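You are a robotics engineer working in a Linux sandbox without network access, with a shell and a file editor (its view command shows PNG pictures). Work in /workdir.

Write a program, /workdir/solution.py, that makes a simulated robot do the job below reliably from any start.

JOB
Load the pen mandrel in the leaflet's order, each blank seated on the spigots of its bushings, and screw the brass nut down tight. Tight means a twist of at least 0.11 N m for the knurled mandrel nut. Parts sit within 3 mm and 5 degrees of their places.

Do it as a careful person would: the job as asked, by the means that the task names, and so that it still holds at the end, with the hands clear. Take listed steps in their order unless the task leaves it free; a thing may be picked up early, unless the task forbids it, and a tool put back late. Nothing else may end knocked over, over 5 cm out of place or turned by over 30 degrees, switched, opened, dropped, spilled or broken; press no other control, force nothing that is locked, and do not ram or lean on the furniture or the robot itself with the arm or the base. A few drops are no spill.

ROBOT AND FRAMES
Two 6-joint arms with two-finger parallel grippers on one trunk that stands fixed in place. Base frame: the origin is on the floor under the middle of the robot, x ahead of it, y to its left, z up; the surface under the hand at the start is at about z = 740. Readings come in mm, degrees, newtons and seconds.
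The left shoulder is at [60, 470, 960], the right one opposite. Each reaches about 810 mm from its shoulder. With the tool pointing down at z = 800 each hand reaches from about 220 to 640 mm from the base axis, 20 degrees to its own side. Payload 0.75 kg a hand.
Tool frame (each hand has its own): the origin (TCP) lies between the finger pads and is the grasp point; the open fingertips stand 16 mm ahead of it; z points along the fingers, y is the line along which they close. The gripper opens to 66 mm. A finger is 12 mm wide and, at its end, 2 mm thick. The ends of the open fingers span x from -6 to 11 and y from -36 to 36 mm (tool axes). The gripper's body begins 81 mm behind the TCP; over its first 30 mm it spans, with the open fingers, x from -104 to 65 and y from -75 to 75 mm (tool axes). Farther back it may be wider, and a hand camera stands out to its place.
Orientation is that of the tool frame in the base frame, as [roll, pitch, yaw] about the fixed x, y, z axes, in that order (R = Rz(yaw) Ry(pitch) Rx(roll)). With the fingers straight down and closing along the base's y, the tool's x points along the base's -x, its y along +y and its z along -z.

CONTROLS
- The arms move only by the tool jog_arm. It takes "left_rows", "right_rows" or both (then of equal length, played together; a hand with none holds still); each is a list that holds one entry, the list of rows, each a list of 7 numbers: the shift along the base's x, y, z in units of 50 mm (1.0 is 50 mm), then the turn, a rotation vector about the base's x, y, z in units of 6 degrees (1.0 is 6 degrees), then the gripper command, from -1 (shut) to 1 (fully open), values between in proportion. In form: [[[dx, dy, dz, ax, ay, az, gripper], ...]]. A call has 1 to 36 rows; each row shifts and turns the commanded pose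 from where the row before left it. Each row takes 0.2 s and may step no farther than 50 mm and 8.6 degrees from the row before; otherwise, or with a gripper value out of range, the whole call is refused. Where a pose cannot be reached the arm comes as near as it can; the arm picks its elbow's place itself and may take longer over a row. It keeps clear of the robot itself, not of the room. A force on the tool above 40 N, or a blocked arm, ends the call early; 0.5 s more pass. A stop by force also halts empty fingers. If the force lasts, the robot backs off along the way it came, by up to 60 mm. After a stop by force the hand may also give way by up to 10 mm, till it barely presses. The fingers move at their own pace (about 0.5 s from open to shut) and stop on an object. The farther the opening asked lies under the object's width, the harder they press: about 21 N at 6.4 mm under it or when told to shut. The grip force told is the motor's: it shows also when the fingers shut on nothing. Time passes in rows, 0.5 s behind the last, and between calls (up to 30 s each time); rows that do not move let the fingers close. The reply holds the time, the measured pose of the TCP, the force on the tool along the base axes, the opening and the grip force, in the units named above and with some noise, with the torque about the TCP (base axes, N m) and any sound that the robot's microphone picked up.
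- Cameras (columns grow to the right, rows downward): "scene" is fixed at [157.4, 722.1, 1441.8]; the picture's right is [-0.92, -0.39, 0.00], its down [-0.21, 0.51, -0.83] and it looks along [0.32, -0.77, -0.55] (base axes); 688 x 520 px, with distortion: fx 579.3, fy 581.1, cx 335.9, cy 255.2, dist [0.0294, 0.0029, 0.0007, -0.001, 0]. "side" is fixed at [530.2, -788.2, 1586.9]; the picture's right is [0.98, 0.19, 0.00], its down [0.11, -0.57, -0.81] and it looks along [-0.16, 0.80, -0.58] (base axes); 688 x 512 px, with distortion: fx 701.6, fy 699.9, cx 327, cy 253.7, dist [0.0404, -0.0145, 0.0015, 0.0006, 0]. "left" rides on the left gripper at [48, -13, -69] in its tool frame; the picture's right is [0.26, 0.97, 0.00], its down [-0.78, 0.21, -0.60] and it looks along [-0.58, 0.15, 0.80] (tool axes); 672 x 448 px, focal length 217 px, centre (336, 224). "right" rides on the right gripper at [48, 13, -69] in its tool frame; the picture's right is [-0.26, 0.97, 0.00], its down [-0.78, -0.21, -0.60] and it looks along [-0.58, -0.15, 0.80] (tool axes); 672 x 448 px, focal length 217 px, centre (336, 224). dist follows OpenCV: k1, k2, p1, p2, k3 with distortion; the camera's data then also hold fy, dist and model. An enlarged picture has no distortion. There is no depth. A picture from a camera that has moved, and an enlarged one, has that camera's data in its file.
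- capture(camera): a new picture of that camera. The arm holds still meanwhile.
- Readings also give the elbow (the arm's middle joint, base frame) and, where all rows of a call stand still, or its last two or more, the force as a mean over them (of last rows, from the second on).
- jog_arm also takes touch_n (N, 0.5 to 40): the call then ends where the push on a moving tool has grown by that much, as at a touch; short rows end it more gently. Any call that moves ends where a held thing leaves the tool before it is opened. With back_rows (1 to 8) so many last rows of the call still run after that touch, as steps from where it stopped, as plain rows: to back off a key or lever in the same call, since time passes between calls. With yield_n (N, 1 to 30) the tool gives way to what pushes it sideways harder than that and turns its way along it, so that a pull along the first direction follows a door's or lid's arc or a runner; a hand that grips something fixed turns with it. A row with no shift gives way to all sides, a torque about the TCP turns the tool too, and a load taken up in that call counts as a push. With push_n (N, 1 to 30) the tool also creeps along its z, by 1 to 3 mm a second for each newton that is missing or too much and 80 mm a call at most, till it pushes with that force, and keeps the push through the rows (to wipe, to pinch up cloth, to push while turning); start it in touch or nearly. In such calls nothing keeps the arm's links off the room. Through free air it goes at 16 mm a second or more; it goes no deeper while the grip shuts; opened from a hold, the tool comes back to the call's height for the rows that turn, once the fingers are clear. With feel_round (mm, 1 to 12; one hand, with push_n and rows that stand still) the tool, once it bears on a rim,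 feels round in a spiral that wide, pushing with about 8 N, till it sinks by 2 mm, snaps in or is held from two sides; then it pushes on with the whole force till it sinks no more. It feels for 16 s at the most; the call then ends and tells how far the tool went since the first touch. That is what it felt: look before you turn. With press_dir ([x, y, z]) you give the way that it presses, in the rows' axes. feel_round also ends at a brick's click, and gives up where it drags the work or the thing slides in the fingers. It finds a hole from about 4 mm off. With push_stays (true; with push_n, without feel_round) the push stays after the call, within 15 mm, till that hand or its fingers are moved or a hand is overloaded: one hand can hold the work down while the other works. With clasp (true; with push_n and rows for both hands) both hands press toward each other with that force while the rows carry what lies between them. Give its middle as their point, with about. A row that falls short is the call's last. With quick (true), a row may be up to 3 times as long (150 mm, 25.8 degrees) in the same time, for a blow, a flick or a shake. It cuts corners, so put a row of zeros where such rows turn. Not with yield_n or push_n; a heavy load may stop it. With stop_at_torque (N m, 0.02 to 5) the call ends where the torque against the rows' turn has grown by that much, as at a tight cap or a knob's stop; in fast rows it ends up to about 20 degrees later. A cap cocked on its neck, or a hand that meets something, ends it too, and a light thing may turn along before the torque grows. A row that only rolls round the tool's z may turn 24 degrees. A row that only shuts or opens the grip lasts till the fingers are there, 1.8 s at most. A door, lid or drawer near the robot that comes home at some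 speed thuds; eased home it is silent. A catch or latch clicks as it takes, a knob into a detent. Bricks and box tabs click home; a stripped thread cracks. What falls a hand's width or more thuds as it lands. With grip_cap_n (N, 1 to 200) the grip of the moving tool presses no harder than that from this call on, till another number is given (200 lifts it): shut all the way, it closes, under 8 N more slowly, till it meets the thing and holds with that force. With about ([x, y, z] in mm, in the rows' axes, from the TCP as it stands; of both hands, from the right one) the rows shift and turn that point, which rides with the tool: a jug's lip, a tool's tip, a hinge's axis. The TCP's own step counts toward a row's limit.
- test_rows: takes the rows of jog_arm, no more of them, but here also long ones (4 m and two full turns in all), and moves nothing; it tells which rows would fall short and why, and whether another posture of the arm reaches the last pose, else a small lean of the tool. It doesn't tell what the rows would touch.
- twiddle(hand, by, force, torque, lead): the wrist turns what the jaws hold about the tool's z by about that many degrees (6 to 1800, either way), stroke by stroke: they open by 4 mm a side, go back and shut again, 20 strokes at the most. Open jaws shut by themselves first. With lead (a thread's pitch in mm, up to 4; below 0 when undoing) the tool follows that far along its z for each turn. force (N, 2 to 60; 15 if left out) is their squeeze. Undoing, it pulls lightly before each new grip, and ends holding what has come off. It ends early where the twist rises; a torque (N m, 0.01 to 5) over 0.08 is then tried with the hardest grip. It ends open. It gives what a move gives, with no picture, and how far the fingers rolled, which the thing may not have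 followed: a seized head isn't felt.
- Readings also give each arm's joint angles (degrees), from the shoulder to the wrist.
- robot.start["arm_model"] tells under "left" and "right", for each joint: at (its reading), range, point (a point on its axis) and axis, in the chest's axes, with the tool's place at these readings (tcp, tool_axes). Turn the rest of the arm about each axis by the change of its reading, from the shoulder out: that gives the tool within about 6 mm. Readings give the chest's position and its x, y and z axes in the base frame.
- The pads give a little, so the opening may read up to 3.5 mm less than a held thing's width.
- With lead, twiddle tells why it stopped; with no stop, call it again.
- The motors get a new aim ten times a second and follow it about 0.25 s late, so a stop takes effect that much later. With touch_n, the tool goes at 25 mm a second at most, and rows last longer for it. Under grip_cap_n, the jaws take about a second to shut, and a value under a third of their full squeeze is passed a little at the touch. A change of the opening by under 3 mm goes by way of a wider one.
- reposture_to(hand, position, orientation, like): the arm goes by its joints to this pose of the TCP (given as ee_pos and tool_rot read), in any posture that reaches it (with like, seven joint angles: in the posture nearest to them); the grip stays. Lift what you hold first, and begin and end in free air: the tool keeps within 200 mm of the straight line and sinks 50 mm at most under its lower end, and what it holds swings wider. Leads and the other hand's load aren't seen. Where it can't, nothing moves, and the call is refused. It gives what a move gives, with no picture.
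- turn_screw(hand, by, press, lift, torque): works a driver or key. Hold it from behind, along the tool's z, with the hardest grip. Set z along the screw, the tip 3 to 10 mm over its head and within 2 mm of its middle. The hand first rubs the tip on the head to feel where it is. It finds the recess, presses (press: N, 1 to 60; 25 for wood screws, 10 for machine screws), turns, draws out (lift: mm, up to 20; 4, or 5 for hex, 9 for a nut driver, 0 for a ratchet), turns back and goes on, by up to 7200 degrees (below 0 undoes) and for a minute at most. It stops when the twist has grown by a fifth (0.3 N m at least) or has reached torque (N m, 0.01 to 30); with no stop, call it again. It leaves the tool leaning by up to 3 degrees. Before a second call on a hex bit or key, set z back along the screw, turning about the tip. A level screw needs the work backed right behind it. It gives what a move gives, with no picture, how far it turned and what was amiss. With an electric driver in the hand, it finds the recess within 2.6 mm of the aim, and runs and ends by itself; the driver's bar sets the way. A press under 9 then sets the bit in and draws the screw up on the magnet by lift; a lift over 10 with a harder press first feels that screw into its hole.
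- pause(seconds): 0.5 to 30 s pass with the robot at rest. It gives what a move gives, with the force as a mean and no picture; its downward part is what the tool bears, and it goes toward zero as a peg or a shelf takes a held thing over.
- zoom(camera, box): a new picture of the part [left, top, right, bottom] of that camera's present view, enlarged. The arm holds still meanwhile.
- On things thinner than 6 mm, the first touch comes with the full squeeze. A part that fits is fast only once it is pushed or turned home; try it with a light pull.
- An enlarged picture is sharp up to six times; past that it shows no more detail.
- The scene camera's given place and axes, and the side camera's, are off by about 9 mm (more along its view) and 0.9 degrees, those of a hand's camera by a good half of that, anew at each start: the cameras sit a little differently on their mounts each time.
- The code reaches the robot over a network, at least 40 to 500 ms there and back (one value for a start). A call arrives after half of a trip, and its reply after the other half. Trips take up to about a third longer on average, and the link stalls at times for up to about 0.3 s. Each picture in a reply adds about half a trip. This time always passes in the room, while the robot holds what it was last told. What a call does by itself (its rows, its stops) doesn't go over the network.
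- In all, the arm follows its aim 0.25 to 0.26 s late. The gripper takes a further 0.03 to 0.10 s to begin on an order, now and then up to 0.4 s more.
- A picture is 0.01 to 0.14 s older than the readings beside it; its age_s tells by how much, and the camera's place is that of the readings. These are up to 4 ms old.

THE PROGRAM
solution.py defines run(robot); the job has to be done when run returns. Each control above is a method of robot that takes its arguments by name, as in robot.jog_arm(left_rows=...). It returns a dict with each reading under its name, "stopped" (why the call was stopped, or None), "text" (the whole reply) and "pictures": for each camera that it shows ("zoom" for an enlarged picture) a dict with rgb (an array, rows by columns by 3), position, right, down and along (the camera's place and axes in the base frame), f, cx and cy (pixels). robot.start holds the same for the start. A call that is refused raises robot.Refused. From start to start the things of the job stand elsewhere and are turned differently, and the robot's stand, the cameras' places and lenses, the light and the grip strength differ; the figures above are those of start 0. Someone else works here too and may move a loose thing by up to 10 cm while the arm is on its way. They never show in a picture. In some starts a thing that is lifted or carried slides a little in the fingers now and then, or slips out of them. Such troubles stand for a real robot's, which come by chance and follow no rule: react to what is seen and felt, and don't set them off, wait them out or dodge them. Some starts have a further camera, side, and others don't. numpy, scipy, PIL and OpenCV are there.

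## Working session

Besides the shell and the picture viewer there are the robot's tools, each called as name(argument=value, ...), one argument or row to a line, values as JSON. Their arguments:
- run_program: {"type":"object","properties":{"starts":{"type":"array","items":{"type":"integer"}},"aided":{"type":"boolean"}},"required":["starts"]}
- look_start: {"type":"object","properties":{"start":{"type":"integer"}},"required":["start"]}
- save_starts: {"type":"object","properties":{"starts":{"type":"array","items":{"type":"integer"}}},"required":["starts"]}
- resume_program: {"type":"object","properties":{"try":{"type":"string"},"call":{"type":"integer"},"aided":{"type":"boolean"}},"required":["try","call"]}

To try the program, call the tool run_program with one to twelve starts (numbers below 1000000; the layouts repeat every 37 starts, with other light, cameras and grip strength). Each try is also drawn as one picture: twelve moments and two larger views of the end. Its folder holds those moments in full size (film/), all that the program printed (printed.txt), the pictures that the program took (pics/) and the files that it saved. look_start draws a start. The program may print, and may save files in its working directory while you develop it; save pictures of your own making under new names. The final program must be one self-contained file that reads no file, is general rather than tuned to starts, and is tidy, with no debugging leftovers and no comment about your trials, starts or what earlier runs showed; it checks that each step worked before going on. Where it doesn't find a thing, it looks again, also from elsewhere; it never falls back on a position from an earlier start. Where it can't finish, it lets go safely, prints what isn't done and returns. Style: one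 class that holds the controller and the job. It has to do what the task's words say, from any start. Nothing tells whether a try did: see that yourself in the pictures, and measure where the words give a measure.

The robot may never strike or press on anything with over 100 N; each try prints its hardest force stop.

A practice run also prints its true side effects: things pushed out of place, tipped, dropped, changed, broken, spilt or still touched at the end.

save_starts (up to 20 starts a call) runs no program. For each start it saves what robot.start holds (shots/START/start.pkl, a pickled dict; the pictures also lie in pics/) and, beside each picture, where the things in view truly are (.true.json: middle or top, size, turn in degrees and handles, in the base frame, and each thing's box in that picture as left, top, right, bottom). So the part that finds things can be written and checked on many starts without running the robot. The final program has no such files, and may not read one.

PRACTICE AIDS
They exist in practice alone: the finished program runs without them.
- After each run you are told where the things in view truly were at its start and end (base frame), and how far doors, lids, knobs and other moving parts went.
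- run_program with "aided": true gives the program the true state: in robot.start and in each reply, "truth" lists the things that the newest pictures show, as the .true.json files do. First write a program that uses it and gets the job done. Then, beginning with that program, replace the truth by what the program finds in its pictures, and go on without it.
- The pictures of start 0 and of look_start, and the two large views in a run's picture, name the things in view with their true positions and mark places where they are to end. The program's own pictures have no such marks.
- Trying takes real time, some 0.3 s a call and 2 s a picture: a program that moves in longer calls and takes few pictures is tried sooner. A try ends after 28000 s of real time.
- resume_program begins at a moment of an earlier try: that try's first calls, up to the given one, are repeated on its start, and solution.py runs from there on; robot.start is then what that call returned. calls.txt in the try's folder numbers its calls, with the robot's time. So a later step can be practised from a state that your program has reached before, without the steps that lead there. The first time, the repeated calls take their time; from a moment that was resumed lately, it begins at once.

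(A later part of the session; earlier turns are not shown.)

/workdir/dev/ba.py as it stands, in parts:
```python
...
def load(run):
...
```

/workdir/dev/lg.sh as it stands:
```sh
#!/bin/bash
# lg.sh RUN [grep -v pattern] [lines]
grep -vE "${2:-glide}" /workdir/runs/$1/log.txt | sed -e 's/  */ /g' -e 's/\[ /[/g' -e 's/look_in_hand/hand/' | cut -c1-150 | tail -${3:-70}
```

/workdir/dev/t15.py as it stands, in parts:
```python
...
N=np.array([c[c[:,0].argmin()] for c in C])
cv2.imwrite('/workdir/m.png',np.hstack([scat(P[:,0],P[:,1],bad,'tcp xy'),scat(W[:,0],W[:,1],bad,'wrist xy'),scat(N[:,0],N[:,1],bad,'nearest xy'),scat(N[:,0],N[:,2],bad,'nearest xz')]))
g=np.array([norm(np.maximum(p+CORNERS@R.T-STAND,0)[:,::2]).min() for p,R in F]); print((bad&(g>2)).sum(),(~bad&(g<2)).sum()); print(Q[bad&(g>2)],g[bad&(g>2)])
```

```bash
cd /workdir; cat src/75_plan.py
```

```text
    # ---------------------------------------------------------------- planning

    def bare_rod(self):
        """The length of rod that the loaded parts leave free."""
        return ROD_LENGTH - sum(np.ptp(shape.stack) for _, shape in ORDER[:len(self.loaded)])

    def seat(self):
        """Where the middle of the next part belongs."""
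        return self.mandrel.tip - Z * (self.bare_rod() + ORDER[len(self.loaded)][1].stack[0])

    def rod_end(self):
        """The shape of the rod's end about its tip, with the topmost part once that comes near."""
        bare = self.bare_rod()
        profile = [(ROD_RADIUS, -depth) for depth in (min(bare, 45), THREAD, 1.5) if depth <= bare] + [(2, 0)]
        if bare < 20:
            top = self.loaded[-1].shape
            profile = [*(top.profile - [0, top.high + bare]), *profile]
        return solid(profile)

    def on_rod(self, height):
        return np.r_[self.mandrel.tip[:2], height]

    @staticmethod
    def strain(joints):
        """How near these joint angles come to their limits, a stretched arm or a straight wrist."""
        room = np.minimum(joints - JOINT_RANGE[:, 0], JOINT_RANGE[:, 1] - joints)
        return np.sum(np.maximum(1 - room / [20, 10, 25, 60, 25, 50], 0) ** 2)

    @staticmethod
    def upright(part):
        """The part with a tilt of a few degrees, which is the fit's own error, taken out."""
        axis = part.axes[:, 2]
        for rest in (Z, -Z, unit(axis * [1, 1, 0])):
            if angle(axis, rest) < 6 and rest.any():
                part.axes = swing(axis, rest) @ part.axes
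        return part

    @staticmethod
    def grip_height(shape):
        return max(np.mean(shape.grip), shape.grip[1] - 10)

    @staticmethod
    def fingertips(shape):
        return np.array(list(product((-3, 7.5), (-shape.radius - 4, shape.radius + 4), [16])))

    def grasp(self, part, heading, lean):
        """The tool's pose round a part, with heading and lean counted as if the part stood upright."""
        shape, axis = part.shape, part.axes[:, 2]
        frame = part.axes if shape.square else turn(Z * heading_of(axis) * (abs(axis[2]) < 0.999)) @ turn(
            Y * angle(axis, Z))
        axes = frame @ attitude(heading, lean)
        place = part.place + axis * self.grip_height(shape) - axes @ PAD
        floor = self.skin(part)[:, 2].min() + (2 if shape.high > 5 else -3)
        return place + Z * max(floor - (place + self.fingertips(shape) @ axes.T)[:, 2].min(), 0), axes

    @staticmethod
    def in_tool(part, place, axes):
        """A part as the fingers hold it when they shut on it from this pose."""
        return Record(kind=part.kind, shape=part.shape, place=(part.place - place) @ axes * [1, 0, 1],
                      axes=axes.T @ part.axes)

    def approach(self, hand, place, axes):
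        """The joint angles on the way up from a pose, or None where the arm does not reach them."""
        path = [self.inverse(hand, place + Z * height, axes) for height in (0, APPROACH / 2, APPROACH)]
        return path if all(joints is not None for joints in path) and np.ptp(path, axis=0).max() < 60 else None

    def grasps(self, part, shape):
        """The ways to take a part that is to stand in this shape, the easiest first."""
        flips = [UPRIGHT, turn(X * 180)]
        if shape.sided:
            flips = flips[shape is not part.shape:][:1]
        options = []
        for flip, heading, lean in product(flips, range(0, 360, 90 if shape.square else 15), LEANS):
            meant = Record(kind=part.kind, shape=shape, place=part.place, axes=part.axes @ flip)
            place, axes = self.grasp(meant, heading, lean)
            slant = angle(axes[:, 2], -Z)
            if slant > STEEPEST + 1 or abs(axes[2, 1]) > 0.2:
                continue
            held = self.in_tool(meant, place, axes)
            for hand in HANDS:
                path = self.approach(hand, place, axes)
                if path:
                    cost = max(map(self.strain, path)) + 0.02 * max(slant - 35, 0) + 0.7 * (lean < 0)
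                    options.append(Record(hand=hand, heading=heading, lean=lean, part=meant, source=part, held=held,
                                          path=path, cost=cost, spot=None))
        return sorted(options, key=lambda option: option.cost)

    def crowding(self, option, cloud):
        """A cost for the least gap along a path: none from 10 mm on, endless when the hand would touch."""
        gap = min(self.clearance(option.hand, joints, 2 * option.held.shape.radius + 16, cloud) for joints in option.path)
        return np.inf if gap < 2 else 4 * max(1 - gap / 10, 0) ** 2

    def stances(self, hand, held, heights):
        """The ways to hold a part upright over the rod, with its middle at each of these heights."""
        base = swing(held.axes[:, 2], Z)
        base = turn(Z * (heading_of(self.mandrel.axes[:, 0]) - heading_of(base @ held.axes[:, 0]))) @ base
        for heading in range(0, 360, 10):
            axes = turn(Z * heading) @ base
            path = [self.inverse(hand, self.on_rod(height) - axes @ held.place, axes) for height in heights]
            if all(joints is not None for joints in path) and np.ptp(path, axis=0).max() < 90:
                yield Record(axes=axes, path=path, cost=max(map(self.strain, path)) + 0.05 * abs(path[0][3]) / 45
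                             + 1.5 * (held.shape.square and heading % 90 > 0))

    def stance(self, hand, held):
        """The best way to put a held part on the rod, and how far down the hand can go with it; or None."""
        shape, seat = held.shape, self.seat()
        entry = self.mandrel.tip[2] - shape.low
        options = sorted(self.stances(hand, held, [entry + HOVER, entry, seat[2]]), key=lambda option: option.cost)[:4]
        cloud = self.obstacles(seat)
        for option in options:
            option.depth = entry
            for height in [*np.arange(entry - 6, seat[2] + 2, -6), seat[2] + 2, seat[2]]:
                joints = self.inverse(hand, self.on_rod(height) - option.axes @ (held.place * [1, 0, 1]), option.axes)
                if joints is None or min(self.clearance(hand, joints, 2 * shape.radius + more, cloud)
                                         for more in (0, 16)) < 3:
                    break
                option.depth = height
            fall = option.depth - seat[2]
            option.cost += fall / 60 + 6 * (shape.square and fall > 3) if option.depth < entry - 5 else np.inf
            if held.kind == "nut":
                first_turn = self.orbit(hand, seat, *self.forward(hand, option.path[1]), -1, 90)
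                option.cost += angle(option.axes[:, 2], -Z) / 20 + (90 - 5 * len(first_turn)) / 30
        return min((option for option in options if option.cost < np.inf), key=lambda o: o.cost, default=None)

    def plan(self, part, shape, stances, cloud):
        """The best grasp of a part with which the same hand can load it; its cost is endless if there is none."""
        best = Record(cost=np.inf)
        for option in self.grasps(part, shape):
            key = option.hand, option.lean
            if key not in stances:
                stances[key] = self.stance(option.hand, option.held)
            option.cost += stances[key].cost if stances[key] else np.inf
            if option.cost < best.cost:
                option.cost += self.crowding(option, cloud)
                best = min(best, option, key=lambda option: option.cost)
        return best

    def free_spots(self, hand, cloud):
        """A few clear places on the table that this hand reaches, and the one nearest to the rod reaches well."""
        loader = min(HANDS, key=lambda hand: norm(self.shoulder(hand) - self.mandrel.tip))
        grid = np.array(list(product(range(240, 520, 15), range(-360, 361, 15), [TABLE])), float)
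        gaps = spatial.KDTree(cloud[:, :2]).query(grid[:, :2])[0]
        own, other = (norm((grid - self.shoulder(hand))[:, :2]) for hand in (hand, loader))
        costs = np.maximum([(own - 540) / 60, (np.abs(other - 450) - 60) / 30, (75 - gaps) / 15], 0).sum(0)
        costs += norm(grid - self.mandrel.tip) / 1000
        spots = []
        for spot in grid[np.argsort(costs)][np.sort(costs) < 6]:
            if len(spots) < 5 and all(norm(spot - other) > 40 for other in spots):
                spots.append(spot)
        return spots

    def set_downs(self, take, spots):
        """The ways to set a part down that was taken so, standing or lying, at one of these spots."""
        held = take.held
        lean = np.degrees(np.arctan2(-held.axes[0, 2], -held.axes[2, 2]))
        for tilt, spot, heading in product((0, 90, -90, 180, -180), spots, range(0, 360, 30)):
            if abs(lean - tilt) < STEEPEST + 11:
                axes = attitude(heading, np.clip(lean - tilt, -STEEPEST, STEEPEST))
                lowest = np.vstack([self.skin(held), self.fingertips(held.shape)]) @ axes[2]
                path = self.approach(take.hand, spot - axes @ held.place * [1, 1, 0] - Z * lowest.min(), axes)
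                if path:
                    part = Record(kind=held.kind, shape=held.shape, place=spot,
                                  axes=attitude(heading, lean - tilt) @ held.axes)
                    part.place = spot + Z * (TABLE - self.skin(part)[:, 2].min())
                    yield Record(hand=take.hand, held=held, take=take, part=part, path=path,
                                 key=(*spot, tilt and (heading + tilt) % 360, abs(tilt)),
                                 cost=take.cost + max(map(self.strain, path)) + 0.5 * (tilt != 0))

    def relay(self, part, shape, stances):
        """The best grasp with which to set a part down elsewhere or otherwise, so that it can be loaded from there."""
        cloud, takes = self.obstacles(without=part), {}
        for take in self.grasps(part, shape):
            if (take.hand, take.lean) not in takes or takes[take.hand, take.lean].cost > take.cost:
                take.cost += self.crowding(take, cloud)
                takes[take.hand, take.lean] = min(takes.get((take.hand, take.lean), take), take, key=lambda t: t.cost)
        spots = {hand: self.free_spots(hand, cloud) for hand in HANDS}
        options = [option for take in takes.values() if take.cost < np.inf
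                   for option in self.set_downs(take, spots[take.hand])]
        best, onward = Record(cost=np.inf), {}
        for option in sorted(options, key=lambda option: option.cost):
            if option.cost + onward.get(option.key, 0) < best.cost and (option.key in onward or len(onward) < 25):
                option.cost += self.crowding(option, cloud)
                if option.key not in onward and option.cost < best.cost:
                    onward[option.key] = min(self.plan(option.part, shape, stances, cloud).cost, 30)
                option.cost += onward.get(option.key, np.inf)
                best = min(best, option, key=lambda option: option.cost)
        if best.cost < np.inf:
            best.take.spot, best.take.cost = best, best.cost + RELAY_COST
        return getattr(best, "take", best)

    def choose(self):
        """The best next grasp toward loading the next part."""
        (kind, shape), stances = ORDER[len(self.loaded)], {}
        parts = [part for part in self.loose if part.kind == kind]
        best = min((self.plan(part, shape, stances, self.obstacles(part.place, without=part)) for part in parts),
                   key=lambda option: option.cost)
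        if best.cost > RELAY_COST + 0.5:
            best = min(best, *(self.relay(part, shape, stances) for part in parts), key=lambda option: option.cost)
        if best.cost == np.inf:
            raise RuntimeError(f"the {kind} lies where neither hand can take it")
        return best
```

```bash
cd /workdir; cat src/80_handle.py src/85_nut.py
```

```text
    # ---------------------------------------------------------------- picking and loading

    def look_at(self, hand, part):
        return self.zoom(hand, part.place, 2.4 * max(part.shape.radius, part.shape.high) + 14)

    def refit(self, part, views, reach):
        """Updates a resting part's pose from close views."""
        found = self.find(part.shape, part.place, [part.axes], views, reach, tilt=3, shift=4, prior=part.place)
        if found.score < 0.35:
            raise RuntimeError(f"the {part.kind} is no longer where it was seen")
        part.place, part.axes = found.place, found.axes
        return self.upright(part)

    def pick(self, option):
        """Takes a part with the planned grasp, closing in on it by sight."""
        hand, part = option.hand, option.part
        width = 2 * part.shape.radius
        self.opening[hand] = width + 16
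        self.travel(hand, option.path[-1])
        views = []
        for height in (18, 0):
            views.append(self.look_at(hand, part))
            self.refit(part, views, 10)
            place, axes = self.grasp(part, option.heading, option.lean)
            if self.glide(hand, PAD, place + axes @ PAD + height * Z, axes, step=5 if height else 3,
                          within=2.5 if height else 0.9) > 3:
                raise RuntimeError(f"the fingers met something on their way down to the {part.kind}")
        self.loose = [other for other in self.loose if other is not option.source]
        self.grip(hand, part)
        self.glide(hand, PAD, self.where(hand) + 24 * Z, axes, step=5, within=3)
        self.rise(hand, APPROACH - 24)

    def grip(self, hand, part):
        self.held[hand] = self.in_tool(part, *self.pose(hand))
        self.set_opening(hand, 0)
        self.check_grip(hand)

    def gripping(self, hand):
        return self.held[hand] and -4 < self.reading[hand + "_width"] - 2 * self.held[hand].shape.radius < 2

    def check_grip(self, hand):
        if not self.gripping(hand):
            raise RuntimeError(f"the {self.held[hand].kind} is not properly in the fingers")

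    def let_go(self, hand):
        held, self.held[hand] = self.held[hand], None
        self.set_opening(hand, max(2 * held.shape.radius, self.reading[hand + "_width"]) + 16)

    def set_down(self, option):
        """Lowers the held part onto a free spot of the table until it bears, and leaves it there."""
        hand = option.hand
        self.travel(hand, option.path[-1])
        self.check_grip(hand)
        place, axes = self.forward(hand, option.path[0])
        self.glide(hand, PAD, place + axes @ PAD + 8 * Z, axes, step=6, within=3)
        self.land(hand, PAD, place + axes @ PAD - 7 * Z, axes)
        self.let_go(hand)
        self.loose.append(option.part)
        self.rise(hand, APPROACH)

    def look_in_hand(self, hand):
        """Measures how the held part sits in the fingers."""
        self.check_grip(hand)
        held, (place, axes) = self.held[hand], self.pose(hand)
        part = Record(shape=held.shape, place=place + axes @ held.place, axes=axes @ held.axes)
        view = self.look_at(hand, part)
        postures = [turn(axes[:, 1] * tilt) @ part.axes for tilt in (0, -10, 10)]
        found = self.find(held.shape, part.place, postures, [view], 6, tilt=4, shift=3, prior=part.place)
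        if found.score < 0.3:
            raise RuntimeError(f"the {held.kind} cannot be made out in the fingers")
        held.place, held.axes = (found.place - place) @ axes, axes.T @ found.axes
        return found

    def line_up(self, hand):
        """Holds the part upright just over the rod's tip, and measures both from there."""
        held, mandrel = self.held[hand], self.mandrel
        for _ in range(3):
            stance = self.stance(hand, held)
            if not stance:
                raise RuntimeError(f"the {held.kind} cannot be put on the rod as it is held")
            self.travel(hand, stance.path[0])
            if angle(self.look_in_hand(hand).axes[:, 2], Z) < 5:
                break
        views = []
        self.see_tip(hand, views)
        ray = unit(views[0].place - mandrel.tip - HOVER * Z * 0.7)
        gap = np.clip(5 + (held.shape.radius + 3) * ray[2] / norm(ray[:2]), 7, HOVER - 12)
        self.glide(hand, self.mouth(held), mandrel.tip + gap * Z, self.plumb(hand), step=4, within=1.2)
        if not self.see_tip(hand, views):
            raise RuntimeError("the rod's tip cannot be made out")
        self.look_in_hand(hand)
        return stance

    def see_tip(self, hand, views):
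        """Adds a picture of the rod's tip to these views and measures it. Tells whether it could be made out."""
        tip = self.mandrel.tip
        views.append(self.zoom(hand, tip - 6 * Z, 30))
        found = self.find(self.rod_end(), tip, [UPRIGHT], views, 9, shift=3, prior=tip)
        if found.score > 0.35:
            self.mandrel.tip = found.place
        return found.score > 0.35

    @staticmethod
    def mouth(held):
        """The lower mouth of a held part's bore, in the tool's frame."""
        return held.place + held.shape.low * held.axes[:, 2]

    def plumb(self, hand):
        """The tool's axes, turned just so far that the held part stands upright."""
        axes = self.pose(hand)[1]
        return swing(axes @ self.held[hand].axes[:, 2], Z) @ axes

    def feel_down(self, hand, rim, depth):
        """Lowers the held part's mouth so far past a rim; where it lands on the rim, tries a little to the side."""
        mouth, axes = self.mouth(self.held[hand]), self.plumb(hand)
        for attempt in range(12):
            aim = rim + 0.7 * np.sqrt(attempt) * level(137.5 * attempt)
            self.glide(hand, mouth, aim + 2.5 * Z, axes, within=0.9, patience=5)
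            if self.land(hand, mouth, aim - (depth + 2) * Z, axes) < 2:
                return True
        return False

    def withdraw(self, hand):
        """Lifts the open fingers clear of the rod."""
        self.rise(hand, self.mandrel.tip[2] + 32 - self.where(hand)[2])

    def thread_on(self, hand):
        """Slides the held part down the rod as far as the hand can go, and lets go of it."""
        stance, held = self.line_up(hand), self.held[hand]
        if not self.feel_down(hand, self.mandrel.tip, 6):
            self.line_up(hand)
            if not self.feel_down(hand, self.mandrel.tip, 6):
                raise RuntimeError(f"the {held.kind} does not go onto the rod")
        mouth, seat = self.mouth(held), self.seat()
        fall = max(stance.depth - seat[2], 0)
        end = np.r_[(seat if held.shape.square else self.where(hand, mouth))[:2], seat[2] + held.shape.low + fall]
        self.glide(hand, mouth, end + (3 if fall > 8 else 10) * Z, self.plumb(hand), step=9, within=3)
        if fall <= 8:
            self.feel_down(hand, end + SPIGOT * Z, SPIGOT - 2.5)
        self.let_go(hand)
        if not self.settle(hand):
            raise RuntimeError(f"the {held.kind} is not seen on the rod")

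    def seen_on_rod(self, hand, near):
        """The next part, if the hand's camera sees it on the rod near this place."""
        kind, shape = ORDER[len(self.loaded)]
        view = self.look_at(hand, Record(shape=shape, place=near))
        part = self.find(shape, near, self.postures(shape, [0]), [view], 9, tilt=3, shift=(1.5, 1.5, 8), prior=near)
        part.kind = kind
        if part.score > 0.4 and norm((part.place - near)[:2]) < 5 and part.place[2] > self.seat()[2] - 5:
            return part
        return None

    def settle(self, hand):
        """Checks that the next part is on the rod, and eases it in where it rests on a spigot."""
        seat = self.seat()
        for _ in range(3):
            part = self.seen_on_rod(hand, seat + 2 * Z)
            if not part or part.place[2] < seat[2] + 4:
                self.withdraw(hand)
                self.loaded += [part] if part else []
                return bool(part)
            axes, point = self.pose(hand)[1], part.place + self.grip_height(part.shape) * Z
            joints = self.inverse(hand, point - axes @ PAD - SPIGOT * Z, axes)
            if joints is None or self.clearance(hand, joints, 2 * part.shape.radius, self.obstacles(seat)) < 1:
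                break
            self.glide(hand, PAD, point, axes, step=5, within=1.5)
            self.grip(hand, part)
            self.feel_down(hand, seat + (part.shape.low + SPIGOT) * Z, SPIGOT - 2.5)
            self.let_go(hand)
        raise RuntimeError(f"the {part.kind} does not go down into its seat")

    # ---------------------------------------------------------------- the nut

    def orbit(self, hand, centre, place, axes, way, limit=330):
        """The joint angles, five degrees apart, as far as the tool can go round an upright axis from a pose."""
        path = [self.inverse(hand, place, axes, JOINT_RANGE + [-4, 4])]
        while path[0] is not None and 5 * len(path) <= limit:
            about = turn(Z * way * 5 * len(path))
            joints = self.inverse(hand, centre + about @ (place - centre), about @ axes)
            if (joints is None or np.abs(joints - path[-1]).max() > 14
                    or self.strain(joints) > max(0.5, self.strain(path[-1]))
                    or self.clearance(hand, joints, FULL_OPEN, self.clutter) < 15):
                break
            path.append(joints)
        return path[1:]

    def start_nut(self, hand):
        """Sets the nut on the rod's end and gives it its first turn. Returns its place."""
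        self.line_up(hand)
        held, tip = self.held[hand], self.mandrel.tip
        mouth, axes = self.mouth(held), self.plumb(hand)
        beside = tip + 4.5 * axes[:, 1]
        self.glide(hand, mouth, beside + 3 * Z, axes, within=0.9)
        self.land(hand, mouth, beside - 6 * Z, axes)
        rim = self.on_rod(np.clip(self.where(hand, mouth)[2], tip[2] - 1.5, tip[2] + 2))
        self.glide(hand, mouth, self.where(hand, mouth) + 3 * Z, axes, within=2)
        if not self.feel_down(hand, rim, 1.8):
            raise RuntimeError("the nut does not go onto the rod")
        self.land(hand, mouth, self.where(hand, mouth) - 5 * Z, axes)
        place, axes = self.pose(hand)
        self.play(hand, self.orbit(hand, self.where(hand, mouth), place - 2 * Z, axes, -1), stop_at_torque=TIGHT)
        place = self.where(hand, held.place)
        self.let_go(hand)
        self.withdraw(hand)
        return place

    def sweep(self, middle):
        """The hand, and the tool's axes at the start of a stroke, with which the nut is turned best."""
        options, place = [], middle + NUT_GRIP * Z
        for hand, lean in product(HANDS, range(0, 41, 8)):
            axes = attitude(heading_of(place - self.shoulder(hand)), lean)
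            back, forth = (5 * len(self.orbit(hand, place, place + 4 * Z, axes, way, 150)) for way in (1, -1))
            options.append(((back + forth) * (1 - lean / 80), hand, turn(Z * max(back - 5, 0)) @ axes))
        merit, hand, axes = max(options, key=lambda option: option[0])
        if merit < 15:
            raise RuntimeError("neither hand can turn the nut")
        return hand, axes

    def see_nut(self, hand, near):
        nut = self.seen_on_rod(hand, near)
        if not nut:
            raise RuntimeError("the nut is not seen on the rod")
        return nut

    def stroke(self, hand, nut, start):
        """Grips the nut, turns it as far as the arm or the torque allows and goes back. Tells how far it turned."""
        self.glide(hand, np.zeros(3), nut.place + NUT_GRIP * Z, start, step=4, within=1.3)
        place, axes = self.pose(hand)
        if norm(place - nut.place - NUT_GRIP * Z) > 5:
            return 0, False
        if abs(self.set_opening(hand, 0) - 2 * nut.shape.radius + 1) > 2.5:
            raise RuntimeError("the fingers did not shut on the nut")
        place, axes = self.pose(hand)
        path = self.orbit(hand, nut.place, place - 1.5 * Z, axes, -1)
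        tight = self.play(hand, path, stop_at_torque=TIGHT)
        turned = (10 - heading_of((self.pose(hand)[1] @ axes.T)[:, 0])) % 360 - 10
        if tight:
            self.play(hand, self.orbit(hand, nut.place, *self.pose(hand), -1, 10), pace=0.25)
        self.set_opening(hand, 2 * nut.shape.radius + 20)
        self.take_up_slack(hand)
        self.play(hand, path[:int(turned / 5) + 1][::-1] + [self.inverse(hand, place, axes, JOINT_RANGE + [-8, 8])])
        self.take_up_slack(hand)
        return turned, tight

    def screw_down(self, place):
        """Runs the nut down until it is home and three fresh grips in a row meet the torque at once."""
        hand, start = self.sweep(place)
        self.opening[hand] = 2 * SHAPES["nut"].radius + 20
        self.travel(hand, self.inverse(hand, place + (NUT_GRIP + 25) * Z, start, JOINT_RANGE + [-12, 12]))
        nut, total, firm = self.see_nut(hand, place), 0, 0
        while firm < 3:
            if total > 360 * THREAD / PITCH:
                raise RuntimeError("the nut does not get tight")
            turned, tight = self.stroke(hand, nut, start)
            nut, total = self.see_nut(hand, nut.place), total + max(turned, 45)
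            firm = (firm + 1) * (tight and turned < 35 and nut.place[2] < self.seat()[2] + 3.5)
        self.loaded.append(nut)
        self.withdraw(hand)

    # ---------------------------------------------------------------- the job

    def advance(self):
        """Takes the next part one step: onto the rod, or to a place from where it can get there."""
        wanted = [kind for kind, _ in ORDER[len(self.loaded):]]
        kind = wanted[0]
        if sum(part.kind == kind for part in self.loose) < wanted.count(kind) and len(self.loaded) not in self.surveys:
            self.survey()
        if not any(part.kind == kind for part in self.loose):
            raise RuntimeError(f"the {kind} is nowhere to be seen")
        option = self.choose()
        self.pick(option)
        if option.spot:
            self.set_down(option.spot)
        elif kind == "nut":
            self.screw_down(self.start_nut(option.hand))
        else:
            self.thread_on(option.hand)

    def free_hand(self, hand):
        """Leaves what the hand holds on the rod or on a free spot of the table, and lifts the hand."""
        held, tip = self.held[hand], self.mandrel.tip
        mouth = self.where(hand, self.mouth(held) if held else PAD)
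        at_rod = norm((mouth - tip)[:2]) < 15 and mouth[2] < tip[2] + 20
        carrying = self.gripping(hand) and not (at_rod and mouth[2] < tip[2] - 2)
        if not carrying:
            self.held[hand] = None
            self.set_opening(hand, max(self.opening[hand], self.reading[hand + "_width"] + 16, 30))
        self.rise(hand, max((tip[2] + 32 if at_rod else TABLE + 90) - mouth[2], 0))
        if carrying:
            cloud = self.obstacles()
            options = self.set_downs(Record(hand=hand, held=held, cost=0), self.free_spots(hand, cloud))
            options = sorted(options, key=lambda option: option.cost)[:20]
            if not options:
                raise RuntimeError(f"there is no free spot for the {held.kind}")
            self.set_down(min(options, key=lambda option: option.cost + self.crowding(option, cloud)))

    def check_rod(self):
        """Looks whether the next part has got onto the rod, and if so sees it into its place."""
        kind, shape = ORDER[len(self.loaded)]
        part, options = Record(kind=kind, shape=shape, place=self.seat(), axes=UPRIGHT), []
        for hand, lean in product(HANDS, (15, 30, 40)):
            stance = self.stance(hand, self.in_tool(part, *self.grasp(part, 0, lean)))
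            options += [(stance.cost - lean / 20, hand, stance)] if stance else []
        _, hand, stance = min(options, key=lambda option: option[0])
        self.opening[hand] = 2 * shape.radius + 26
        self.travel(hand, stance.path[0])
        if kind == "nut":
            nut = self.seen_on_rod(hand, self.mandrel.tip + 2 * Z)
            return nut and self.screw_down(nut.place) is None
        self.see_tip(hand, [])
        start = self.mandrel.tip[2] - shape.low + HOVER
        self.glide(hand, PAD, self.on_rod(self.where(hand)[2] + stance.depth + 12 - start), stance.axes, step=9, within=3)
        return self.settle(hand)

    def recover(self):
        """Finds out how things stand after a trouble."""
        if self.mandrel:
            for hand in HANDS:
                self.free_hand(hand)
        if len(self.loaded) < len(ORDER) and not (self.surveys and self.check_rod()):
            self.survey()

    def work(self):
        for attempt in range(ATTEMPTS):
            try:
                if attempt:
                    self.recover()
                while len(self.loaded) < len(ORDER):
                    self.advance()
                break
            except (RuntimeError, self.robot.Refused) as trouble:
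                print(f"Trouble: {trouble}.")
        for hand in HANDS:
            try:
                if self.mandrel:
                    self.free_hand(hand)
                self.park(hand)
            except (RuntimeError, self.robot.Refused) as trouble:
                print(f"The {hand} hand could not be cleared away: {trouble}.")
        missing = [kind for kind, _ in ORDER[len(self.loaded):]]
        print("Not in place: " + ", ".join(missing) + "." if missing else "The mandrel is loaded and the nut is tight.")


def run(robot):
    MandrelLoader(robot).work()
```

```bash
cd /workdir; cat dev/lab.py; dev/lg.sh 034_start3 glide 2000 | grep -n "middle" | head -20
```

```text
import sys,os,pickle,time; sys.path[:0]=['/workdir','/workdir/dev']
from sol import *
np.set_printoptions(precision=1,suppress=True,linewidth=200)
isp=lambda t:any(w in t['name'] for w in('spacer','bushing','blank','washer','mandrel nut'))
class Lab(MandrelLoader):
    """logs everything to log.txt, keeps views"""
    def __init__(s,robot,state=None):
        s.views=[]; s.n=0; s.f=open('log.txt','w'); s.trace=[]; s.ident=[]
        if 'right' not in robot.start.get('pictures',{}) or 'left' not in robot.start['pictures']:
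            st=dict(robot.pause(seconds=.5)); st['pictures']={h:robot.capture(camera=h)['pictures'][h] for h in HANDS}; robot.start=st
        super().__init__(robot); s.truth=robot.start.get('truth'); s.views=[]
        if state:
            d=pickle.load(open(state,'rb')); s.n=d.pop('n')+3; s.__dict__.update(d)
            for p in s.loose: p.shape=SHAPES[p.kind]; s.upright(p)
            for p,(k,sh) in zip(s.loaded,ORDER): p.shape=sh
    def log(s,*a): print('[%d %.0f]'%(s.n,s.reading['t']),*['%.2f'%x if isinstance(x,float) else x for x in a],file=s.f,flush=True)
    def checkpoint(s,tag):
        s.log('checkpoint',tag)
        pickle.dump({k:getattr(s,k) for k in('n','errors','aim','trim','sagging','surveys','opening','held','loose','loaded','boards','mandrel','clutter','relief')},open('state_%s.pkl'%tag,'wb'))
    def call(s,name,**kw):
        r=super().call(name,**kw); s.n+=1
        s.rowlog=getattr(s,'rowlog',[]); s.rowlog.append((name,kw,{k:v for k,v in r.items() if k not in('pictures','truth')}))
        if r.get('truth'): s.truth=r['truth']
        if 'left_ee_pos' in r: s.trace.append(dict(n=s.n,t=r['t'],name=name,**{h:(s.aim[h].copy(),s.joints(h),s.where(h),r[h+'_ft_force'],r[h+'_torque'],r[h+'_width']) for h in HANDS}))
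        x=[l for l in r['text'].split('\n') if l and not l.startswith(('left_','right_','chest','t:','taken')) and 'joints allow' not in l and 'stops so far' not in l and 'times; it has' not in l]
        if x: s.log(name,str(x)[:300])
        return r
    def view_of(s,h,p):
        v=super().view_of(h,p); v.call=s.n; s.views.append(v); return v
    def save(s):
        for v in s.views:
            for k in('layers','edges','soft_edges'): v.__dict__.pop(k,None)
        pickle.dump((s.views,s.trace,s.ident),open('views.pkl','wb'))
    def identify(s,blob,views):
        r=super().identify(blob,views); s.ident.append((blob,views)); r.sort(key=lambda p:-p.merit)
        s.log('blob',blob.colour,float(blob.strength),blob.place,*['%s %.2f g%.0f z%.1f'%(p.kind[:3],p.score,p.gap,p.axes[2,2]) for p in r[:4]]); return r
    def rep(s,h,tag=''):
        p,R=s.pose(h); r=s.reading
        s.log(tag,'p',s.where(h),'z',R[:,2]*10,'F',r[h+'_ft_force'],'M',r[h+'_torque'],'w',r[h+'_width'],r[h+'_finger_force'])
def offline(state):
    m=MandrelLoader.__new__(MandrelLoader); m.__dict__.update(pickle.load(open(state,'rb'))); return m
def overlay(m,shape,place,axes,view,half=None,col=(0,255,0)):
    img=view.rgb[...,::-1].astype(np.float32); img=np.clip(255*(img/np.percentile(img,99))**.7,0,255).astype(np.uint8).copy()
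    for p in m.outline(shape,place,axes,view)[1]: cv2.circle(img,tuple(int(x) for x in np.round(p*16)),10,col,-1,cv2.LINE_AA,4)
    if half:
        x,y=m.project(view,place).astype(int); img=cv2.copyMakeBorder(img,half*2,half*2,half*2,half*2,0)[y+half:y+3*half,x+half:x+3*half]
    return img
def _find(s,shape,place,postures,views,reach,**o):
    r=MandrelLoader.find(s,shape,place,postures,views,reach,**o)
    if 'prior' in o:
        s.fits=getattr(s,'fits',[])+[(r,views,place,postures,reach,o)]; h=views[0].hand; p,R=s.pose(h)
        s.log('  fit',sys._getframe(1).f_code.co_name,len(views),'sc',float(r.score),'sz%.1f'%(100*r.size),'d',r.place-place,'tilt%.1f'%min(angle(r.axes[:,2],Z),angle(r.axes[:,2],-Z)),'tool',(r.place-p)@R)
    return r
def _glide(s,h,point,target,axes,**o):
    n=s.n; r=MandrelLoader.glide(s,h,point,target,axes,**o); s.log('  glide',s.n-n,'err',s.where(h,point)-target,'tilt%.1f'%norm(turn_of(axes@s.pose(h)[1].T))); return r
def _feel(s,h,rim,depth):
    n=s.n; r=MandrelLoader.feel_down(s,h,rim,depth); m=s.mouth(s.held[h]); zs=np.array([t['pos'][2] for t in s.trace if t['n']>n and 'pos' in t])-rim[2]
    st=zs[1:][np.abs(np.diff(zs))<.3] if len(zs)>1 else []
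    s.log('  feel',r,s.n-n,'err',s.where(h,m)-rim,'stall',len(st),float(np.median(st)) if len(st) else '','F',s.reading[h+'_ft_force'],'sight',unit(s.camera_at(h,*s.pose(h)).place-rim)); return r
def _nudge(s,h,point,target,axes,*a,**k):
    p0=s.where(h,point); MandrelLoader.nudge(s,h,point,target,axes,*a,**k); c=s.creep[h]
    s.trace[-1].update(err=s.where(h,point)-target,asked=target-p0,hand=h,way=c.way.copy(),pos=s.where(h,point),tilt=turn_of(axes@s.pose(h)[1].T))
def _save(s,old=Lab.save):
    old(s); pickle.dump(getattr(s,'fits',[]),open('fits.pkl','wb')); pickle.dump(({k:v for k,v in s.robot.start.items() if k not in('pictures','truth')},s.rowlog),open('rows.pkl','wb'))
Lab.find,Lab.glide,Lab.feel_down,Lab.nudge,Lab.save=_find,_glide,_feel,_nudge,_save

def _stroke(s,h,nut,start):
    r=MandrelLoader.stroke(s,h,nut,start); s.log('  stroke',h,float(r[0]),r[1],'nut',nut.place,'trim',s.trim[h],'back',s.pose(h)[0]-nut.place); return r
Lab.stroke=_stroke

def _wrap(name,after=None):
    def f(s,*a,**k):
        try: r=getattr(MandrelLoader,name)(s,*a,**k)
        except RuntimeError as e:
            if not getattr(e,'seen',0): e.seen=1; s.log('TROUBLE in',name,e); s.checkpoint('t%d'%s.n)
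            raise
        if after: after(s,r,*a)
        return r
    setattr(Lab,name,f)
_wrap('advance',lambda s,r:s.checkpoint('p%d'%len(s.loaded)))
_wrap('recover',lambda s,r:s.log('RECOVERED',len(s.loaded)))
_wrap('choose',lambda s,o:s.log('PLAN',o.part.kind,o.hand,o.heading,o.lean,float(o.cost),'RELAY' if o.spot else ''))
_wrap('survey',lambda s,r:(s.log('STOCK',' '.join('%s%s'%(p.kind[:2],np.round(p.place).astype(int)) for p in s.loose)),s.log('rod',s.mandrel.tip,float(min(norm((s.mandrel.tip-s.shoulder(h))[:2]) for h in HANDS))),s.checkpoint('s%d'%len(s.surveys))))
_wrap('sweep',lambda s,r,*a:s.log('SWEEP',r[0],float(angle(r[1][:,2],-Z))))
_wrap('start_nut',lambda s,r,*a:s.checkpoint('nut'))
def main(robot,state=None,recover=False):
    m=Lab(robot,state)
    import sol; sol.print=lambda *a:m.log('PRINT',*a)
    try:
        if recover: m.recover()
        m.work()
    finally: m.save()
46:[314 435] PLAN middle bushing left 0 30 0.20 
55:[369 494] TROUBLE in advance the middle bushing is not seen on the rod
57:[369 494] PRINT Trouble: the middle bushing is not seen on the rod.
80:[485 718] TROUBLE in advance the middle bushing is nowhere to be seen
82:[485 718] PRINT Trouble: the middle bushing is nowhere to be seen.
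105:[602 960] TROUBLE in advance the middle bushing is nowhere to be seen
107:[602 960] PRINT Trouble: the middle bushing is nowhere to be seen.
130:[721 1209] TROUBLE in advance the middle bushing is nowhere to be seen
132:[721 1209] PRINT Trouble: the middle bushing is nowhere to be seen.
155:[835 1438] TROUBLE in advance the middle bushing is nowhere to be seen
157:[835 1438] PRINT Trouble: the middle bushing is nowhere to be seen.
180:[951 1680] TROUBLE in advance the middle bushing is nowhere to be seen
182:[951 1680] PRINT Trouble: the middle bushing is nowhere to be seen.
205:[1072 1932] TROUBLE in advance the middle bushing is nowhere to be seen
207:[1072 1932] PRINT Trouble: the middle bushing is nowhere to be seen.
230:[1187 2164] TROUBLE in advance the middle bushing is nowhere to be seen
232:[1187 2164] PRINT Trouble: the middle bushing is nowhere to be seen.
255:[1306 2411] TROUBLE in advance the middle bushing is nowhere to be seen
257:[1306 2411] PRINT Trouble: the middle bushing is nowhere to be seen.
280:[1422 2647] TROUBLE in advance the middle bushing is nowhere to be seen
```

```bash
cd /workdir; sed -e 's/  */ /g' runs/034_start3/log.txt | grep -n "" | sed -n '/PLAN middle/,/RECOVERED/p' | cut -c1-170 | head -50; ls runs/034_start3 | head -30; ls runs/034_start3/film
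```

```text
71:[314 435] PLAN middle bushing left 0 30 0.20 
72:[316 443] fit refit 1 sc 0.56 sz0.0 d [-0.2 -1. 0.3] tilt1.5 tool [32.3 0.4 56.6]
73:[323 450] glide 7 err [-0.2 0.5 0.8] tilt1.1
74:[324 450] fit refit 2 sc 0.59 sz0.0 d [-0.2 0. 0.3] tilt0.7 tool [10.9 -0.6 26.2]
75:[331 457] glide 7 err [-0.9 -0.1 1. ] tilt1.2
76:[337 462] glide 5 err [-0.4 1.7 -2.2] tilt1.2
77:[340 468] fit look_in_hand 1 sc 0.58 sz0.2 d [-0.8 0.6 1.2] tilt0.8 tool [2. 0.1 9.8]
78:[341 468] fit see_tip 1 sc 0.90 sz-0.0 d [ 0.2 -0.4 0. ] tilt0.0 tool [26.4 -1.4 59.9]
79:[347 474] glide 6 err [-0.2 0.4 0.1] tilt1.0
80:[348 474] fit see_tip 2 sc 0.89 sz-0.1 d [-0.1 -0.1 0.3] tilt0.0 tool [15.2 -0.3 34.1]
81:[349 474] fit look_in_hand 1 sc 0.57 sz0.0 d [-0.2 0.1 0.1] tilt0.7 tool [2.1 0.1 9.6]
82:[354 480] glide 5 err [-0.3 0.6 -0.7] tilt0.4
83:[358 484] glide 4 err [-0.4 0.8 0.4] tilt0.9
84:[358 484] feel True 9 err [-0.4 0.8 -7.6] stall 1 1.60 F [-5.7, 7.0, -0.5] sight [-0.7 0.4 0.6]
85:[366 491] glide 8 err [ 0.9 -0.8 77.1] tilt0.5
86:[368 492] fit seen_on_rod 1 sc 0.15 sz0.4 d [-0.5 3. -9.1] tilt1.6 tool [36.6 1.5 78.1]
87:[369 494] TROUBLE in advance the middle bushing is not seen on the rod
88:[369 494] checkpoint t369
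89:[369 494] PRINT Trouble: the middle bushing is not seen on the rod.
90:[376 510] fit see_tip 1 sc 0.49 sz-0.4 d [ 1.4 0.9 -2.6] tilt0.0 tool [35.8 2.9 57.2]
91:[389 521] glide 13 err [-1. 0.1 0.8] tilt2.1
92:[390 521] fit seen_on_rod 1 sc 0.12 sz-0.8 d [ 2.7 -5. -0.4] tilt2.7 tool [17.9 -5.9 33.3]
93:[457 659] blob grey 0.73 [370. 38. 746.] spa 0.86 g-0 z1.0 end 0.65 g-4 z-1.0 end 0.40 g-1 z1.0 was 0.39 g2 z1.0
94:[457 659] blob grey 0.70 [ 422. -176. 774.] end 0.74 g-3 z-1.0 spa 0.75 g4 z1.0 end 0.34 g2 z1.0 mid 0.35 g-4 z1.0
95:[457 659] blob yellow 0.70 [336. -34. 750.] nut 0.80 g-2 z1.0 nut 0.45 g1 z-1.0 nut 0.28 g-1 z-0.0 yel 0.24 g-9 z0.0
96:[457 659] blob grey 0.65 [ 334. -134. 766.] was 0.90 g7 z1.0 spa 0.28 g-0 z0.0 spa 0.25 g-4 z1.0 end 0.25 g7 z-0.1
97:[457 659] blob yellow 0.61 [498. 10. 774.] yel 0.78 g-2 z1.0 nut 0.37 g24 z1.0 nut 0.30 g23 z-1.0 nut 0.27 g25 z-0.0
98:[457 659] blob grey 0.52 [516. 378. 746.] spa 0.31 g8 z0.1 spa 0.21 g-2 z1.0 end 0.20 g5 z-1.0 end 0.23 g11 z1.0
99:[457 659] blob grey 0.51 [438. 378. 746.] end 0.23 g2 z0.1 spa 0.30 g6 z0.1 mid 0.18 g8 z-0.1 spa 0.22 g-35 z1.0
100:[457 659] blob grey 0.50 [428. 54. 746.] was 0.24 g-3 z1.0 mid 0.20 g-7 z0.3 spa 0.35 g-12 z0.2 end 0.32 g-16 z1.0
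101:[485 718] blob grey 0.49 [640. 262. 746.] spa 0.33 g-4 z0.1 end 0.31 g-7 z0.1 was 0.17 g2 z1.0 end 0.15 g-2 z0.9
102:[485 718] blob grey 0.49 [ 606. -296. 746.] end 0.34 g-5 z0.1 end 0.22 g-1 z-1.0 end 0.18 g-3 z1.0 mid 0.22 g-5 z1.0
103:[485 718] blob grey 0.49 [ 646. -148. 746.] end 0.27 g1 z-0.1 end 0.18 g-1 z1.0 was 0.19 g-4 z1.0 spa 0.17 g-6 z1.0
104:[485 718] blob grey 0.47 [628. 390. 746.] was 0.23 g-1 z0.9 end 0.27 g7 z-0.2 mid 0.16 g-0 z1.0 spa 0.25 g8 z0.1
105:[485 718] blob grey 0.45 [428. -16. 746.] end 0.22 g-0 z-0.0 was 0.26 g-5 z1.0 mid 0.19 g-4 z0.0 spa 0.29 g-13 z1.0
106:[485 718] blob grey 0.45 [ 666. -146. 786.] spa 0.37 g46 z0.1 mid 0.16 g28 z0.1 spa 0.15 g36 z0.9 end 0.12 g31 z-0.0
107:[485 718] blob grey 0.44 [ 606. -360. 746.] end 0.22 g4 z-1.0 end 0.11 g2 z-0.1 mid 0.09 g3 z0.1 end 0.07 g5 z1.0
108:[485 718] blob grey 0.44 [644. -88. 746.] was 0.13 g-6 z1.0 spa 0.08 g4 z1.0 mid 0.05 g3 z1.0 end 0.11 g6 z0.0
109:[485 718] STOCK sp[369 39 747] en[ 423 -175 764] nu[336 -32 746] wa[ 335 -136 768] ye[500 11 760]
110:[485 718] rod [452.8 18.6 936.3] 598.37
111:[485 718] checkpoint s2
112:[485 718] RECOVERED 3
calls.txt
film
film.png
fits.pkl
log.txt
pics
printed.txt
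rows.pkl
solution.py
state_p1.pkl
state_p2.pkl
state_p3.pkl
state_s1.pkl
state_s10.pkl
state_s2.pkl
state_s3.pkl
state_s4.pkl
state_s5.pkl
state_s6.pkl
state_s7.pkl
state_s8.pkl
state_s9.pkl
state_t1072.pkl
state_t1187.pkl
state_t1306.pkl
state_t1422.pkl
state_t369.pkl
state_t485.pkl
state_t602.pkl
state_t721.pkl
00_0s.png
01_53s.png
02_144s.png
03_250s.png
04_386s.png
05_589s.png
06_912s.png
07_1140s.png
08_1405s.png
09_1733s.png
10_2250s.png
11_2666s.png
```

```bash
cd /workdir; cat dev/tr.py; cd dev; python3 tr.py 034_start3 349 367 F | cut -c1-170 | head -30; python3 - <<'E'
import sys; sys.path[:0]=['/workdir','/workdir/dev']
import pickle,cv2,numpy as np
from sol import *
v,tr,_=pickle.load(open('/workdir/runs/034_start3/views.pkl','rb'))
ims=[]
for x in v:
    if x.call in (348,349,368,376,390):
        im=x.rgb[...,::-1].astype(np.float32); im=np.clip(255*(im/np.percentile(im,99))**.7,0,255).astype(np.uint8).copy()
        cv2.putText(im,str(x.call),(10,30),0,1,(0,0,255),2); ims.append(cv2.resize(im,(448,299)))
while len(ims)%3: ims.append(ims[0]*0)
cv2.imwrite('/workdir/m.png',np.vstack([np.hstack(ims[i:i+3]) for i in range(0,len(ims),3)]))
E
```

```text
from lab import *
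V,T,_=pickle.load(open('/workdir/runs/%s/views.pkl'%sys.argv[1],'rb')); a,b=int(sys.argv[2]),int(sys.argv[3]); last=None
I=lambda x:' '.join('%d'%v for v in np.round(x))
for t in T:
    if 'hand' in t and a<=t['n']<=b:
        aim,q,p,F,M,w=t[t['hand']]
        print(t['n'],'ask',I(t['asked']*10),'| e',I(t['err']*10),'|',''.join('-0+'[int(x)+1] for x in t['way']),'lag',I((aim-q)*100),'| dq',I((q-last)*100) if last is not None else I(q),*(['| F',I(F),'z%.1f'%t['pos'][2]] if len(sys.argv)>4 else [])); last=q
350 ask 2 -6 -30 | e -1 -8 2 | 00+0-+ lag -2 18 64 -17 -22 11 | dq -53 31 66 12 56 -26 | F 2 -2 2 z951.4
351 ask 1 8 -30 | e 2 0 -4 | 00++-- lag -3 18 39 29 -4 -42 | dq 1 0 69 31 -70 -20 | F 1 1 1 z948.0
352 ask -2 0 -30 | e 2 7 20 | 00+0-- lag 0 14 100 -9 -94 -15 | dq -2 4 10 23 7 -43 | F 2 -2 2 z946.9
353 ask -2 -7 -30 | e 1 12 7 | 00+0-0 lag -3 17 80 -14 -71 -6 | dq 3 -3 49 5 -46 -9 | F 2 -2 2 z944.6
354 ask -1 -12 -22 | e -3 6 -16 | 00+--0 lag -2 19 16 -48 -2 29 | dq -1 -3 85 0 -107 -35 | F 3 -2 2 z940.8
355 ask 3 -6 -20 | e 11 5 18 | 00++-+ lag -3 12 94 9 -66 -22 | dq 1 7 4 33 -34 68 | F 3 -2 2 z940.5
356 ask -11 -5 -20 | e -8 1 -21 | 0+0-0- lag -3 59 -7 -18 2 27 | dq 1 19 28 -54 -12 -93 | F -3 4 0 z936.4
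357 ask 8 -1 -20 | e -1 0 2 | 0+0+-+ lag 1 60 1 26 -38 8 | dq -4 26 -8 32 -7 47 | F -4 4 2 z934.6
358 ask 1 0 -20 | e -4 8 -13 | 0+000- lag 1 47 14 11 -44 -49 | dq 0 35 -13 3 34 -14 | F -6 7 0 z931.3
359 ask 0 0 -90 | e 6 -7 63 | 00++-- lag 9 37 140 17 -109 -17 | dq -8 -12 96 55 -143 -58 | F 0 -3 8 z928.6
360 ask -6 7 -90 | e 8 -9 91 | 00++-- lag 10 91 82 31 -37 -52 | dq 0 -66 146 37 -181 -22 | F -1 0 11 z928.7
361 ask -8 9 -90 | e 7 -7 91 | 0+00+- lag 14 143 26 -3 33 -22 | dq -4 2 -5 17 11 -40 | F -6 6 8 z928.8
362 ask -7 7 -90 | e 7 -9 89 | 0+0-+- lag 10 159 31 -21 33 -51 | dq 5 5 -10 -21 8 0 | F -6 6 10 z928.7
363 ask -7 9 -90 | e 8 -9 90 | 0+00+0 lag 10 179 26 -19 46 -3 | dq -1 3 -5 5 5 -12 | F -6 7 11 z928.7
364 ask -8 9 -90 | e 8 -8 91 | 0+0-+0 lag 8 190 47 -27 27 -18 | dq 3 11 -27 -16 32 15 | F -8 8 12 z928.7
365 ask -8 8 -90 | e 9 -9 89 | 0+00+0 lag 10 214 27 -21 39 -18 | dq -2 5 -6 7 4 3 | F -7 8 14 z928.6
366 ask -9 9 -90 | e 9 -8 90 | 0+0-+0 lag 12 222 55 -47 11 -6 | dq -3 15 -34 3 44 -9 | F -8 8 14 z928.7
```

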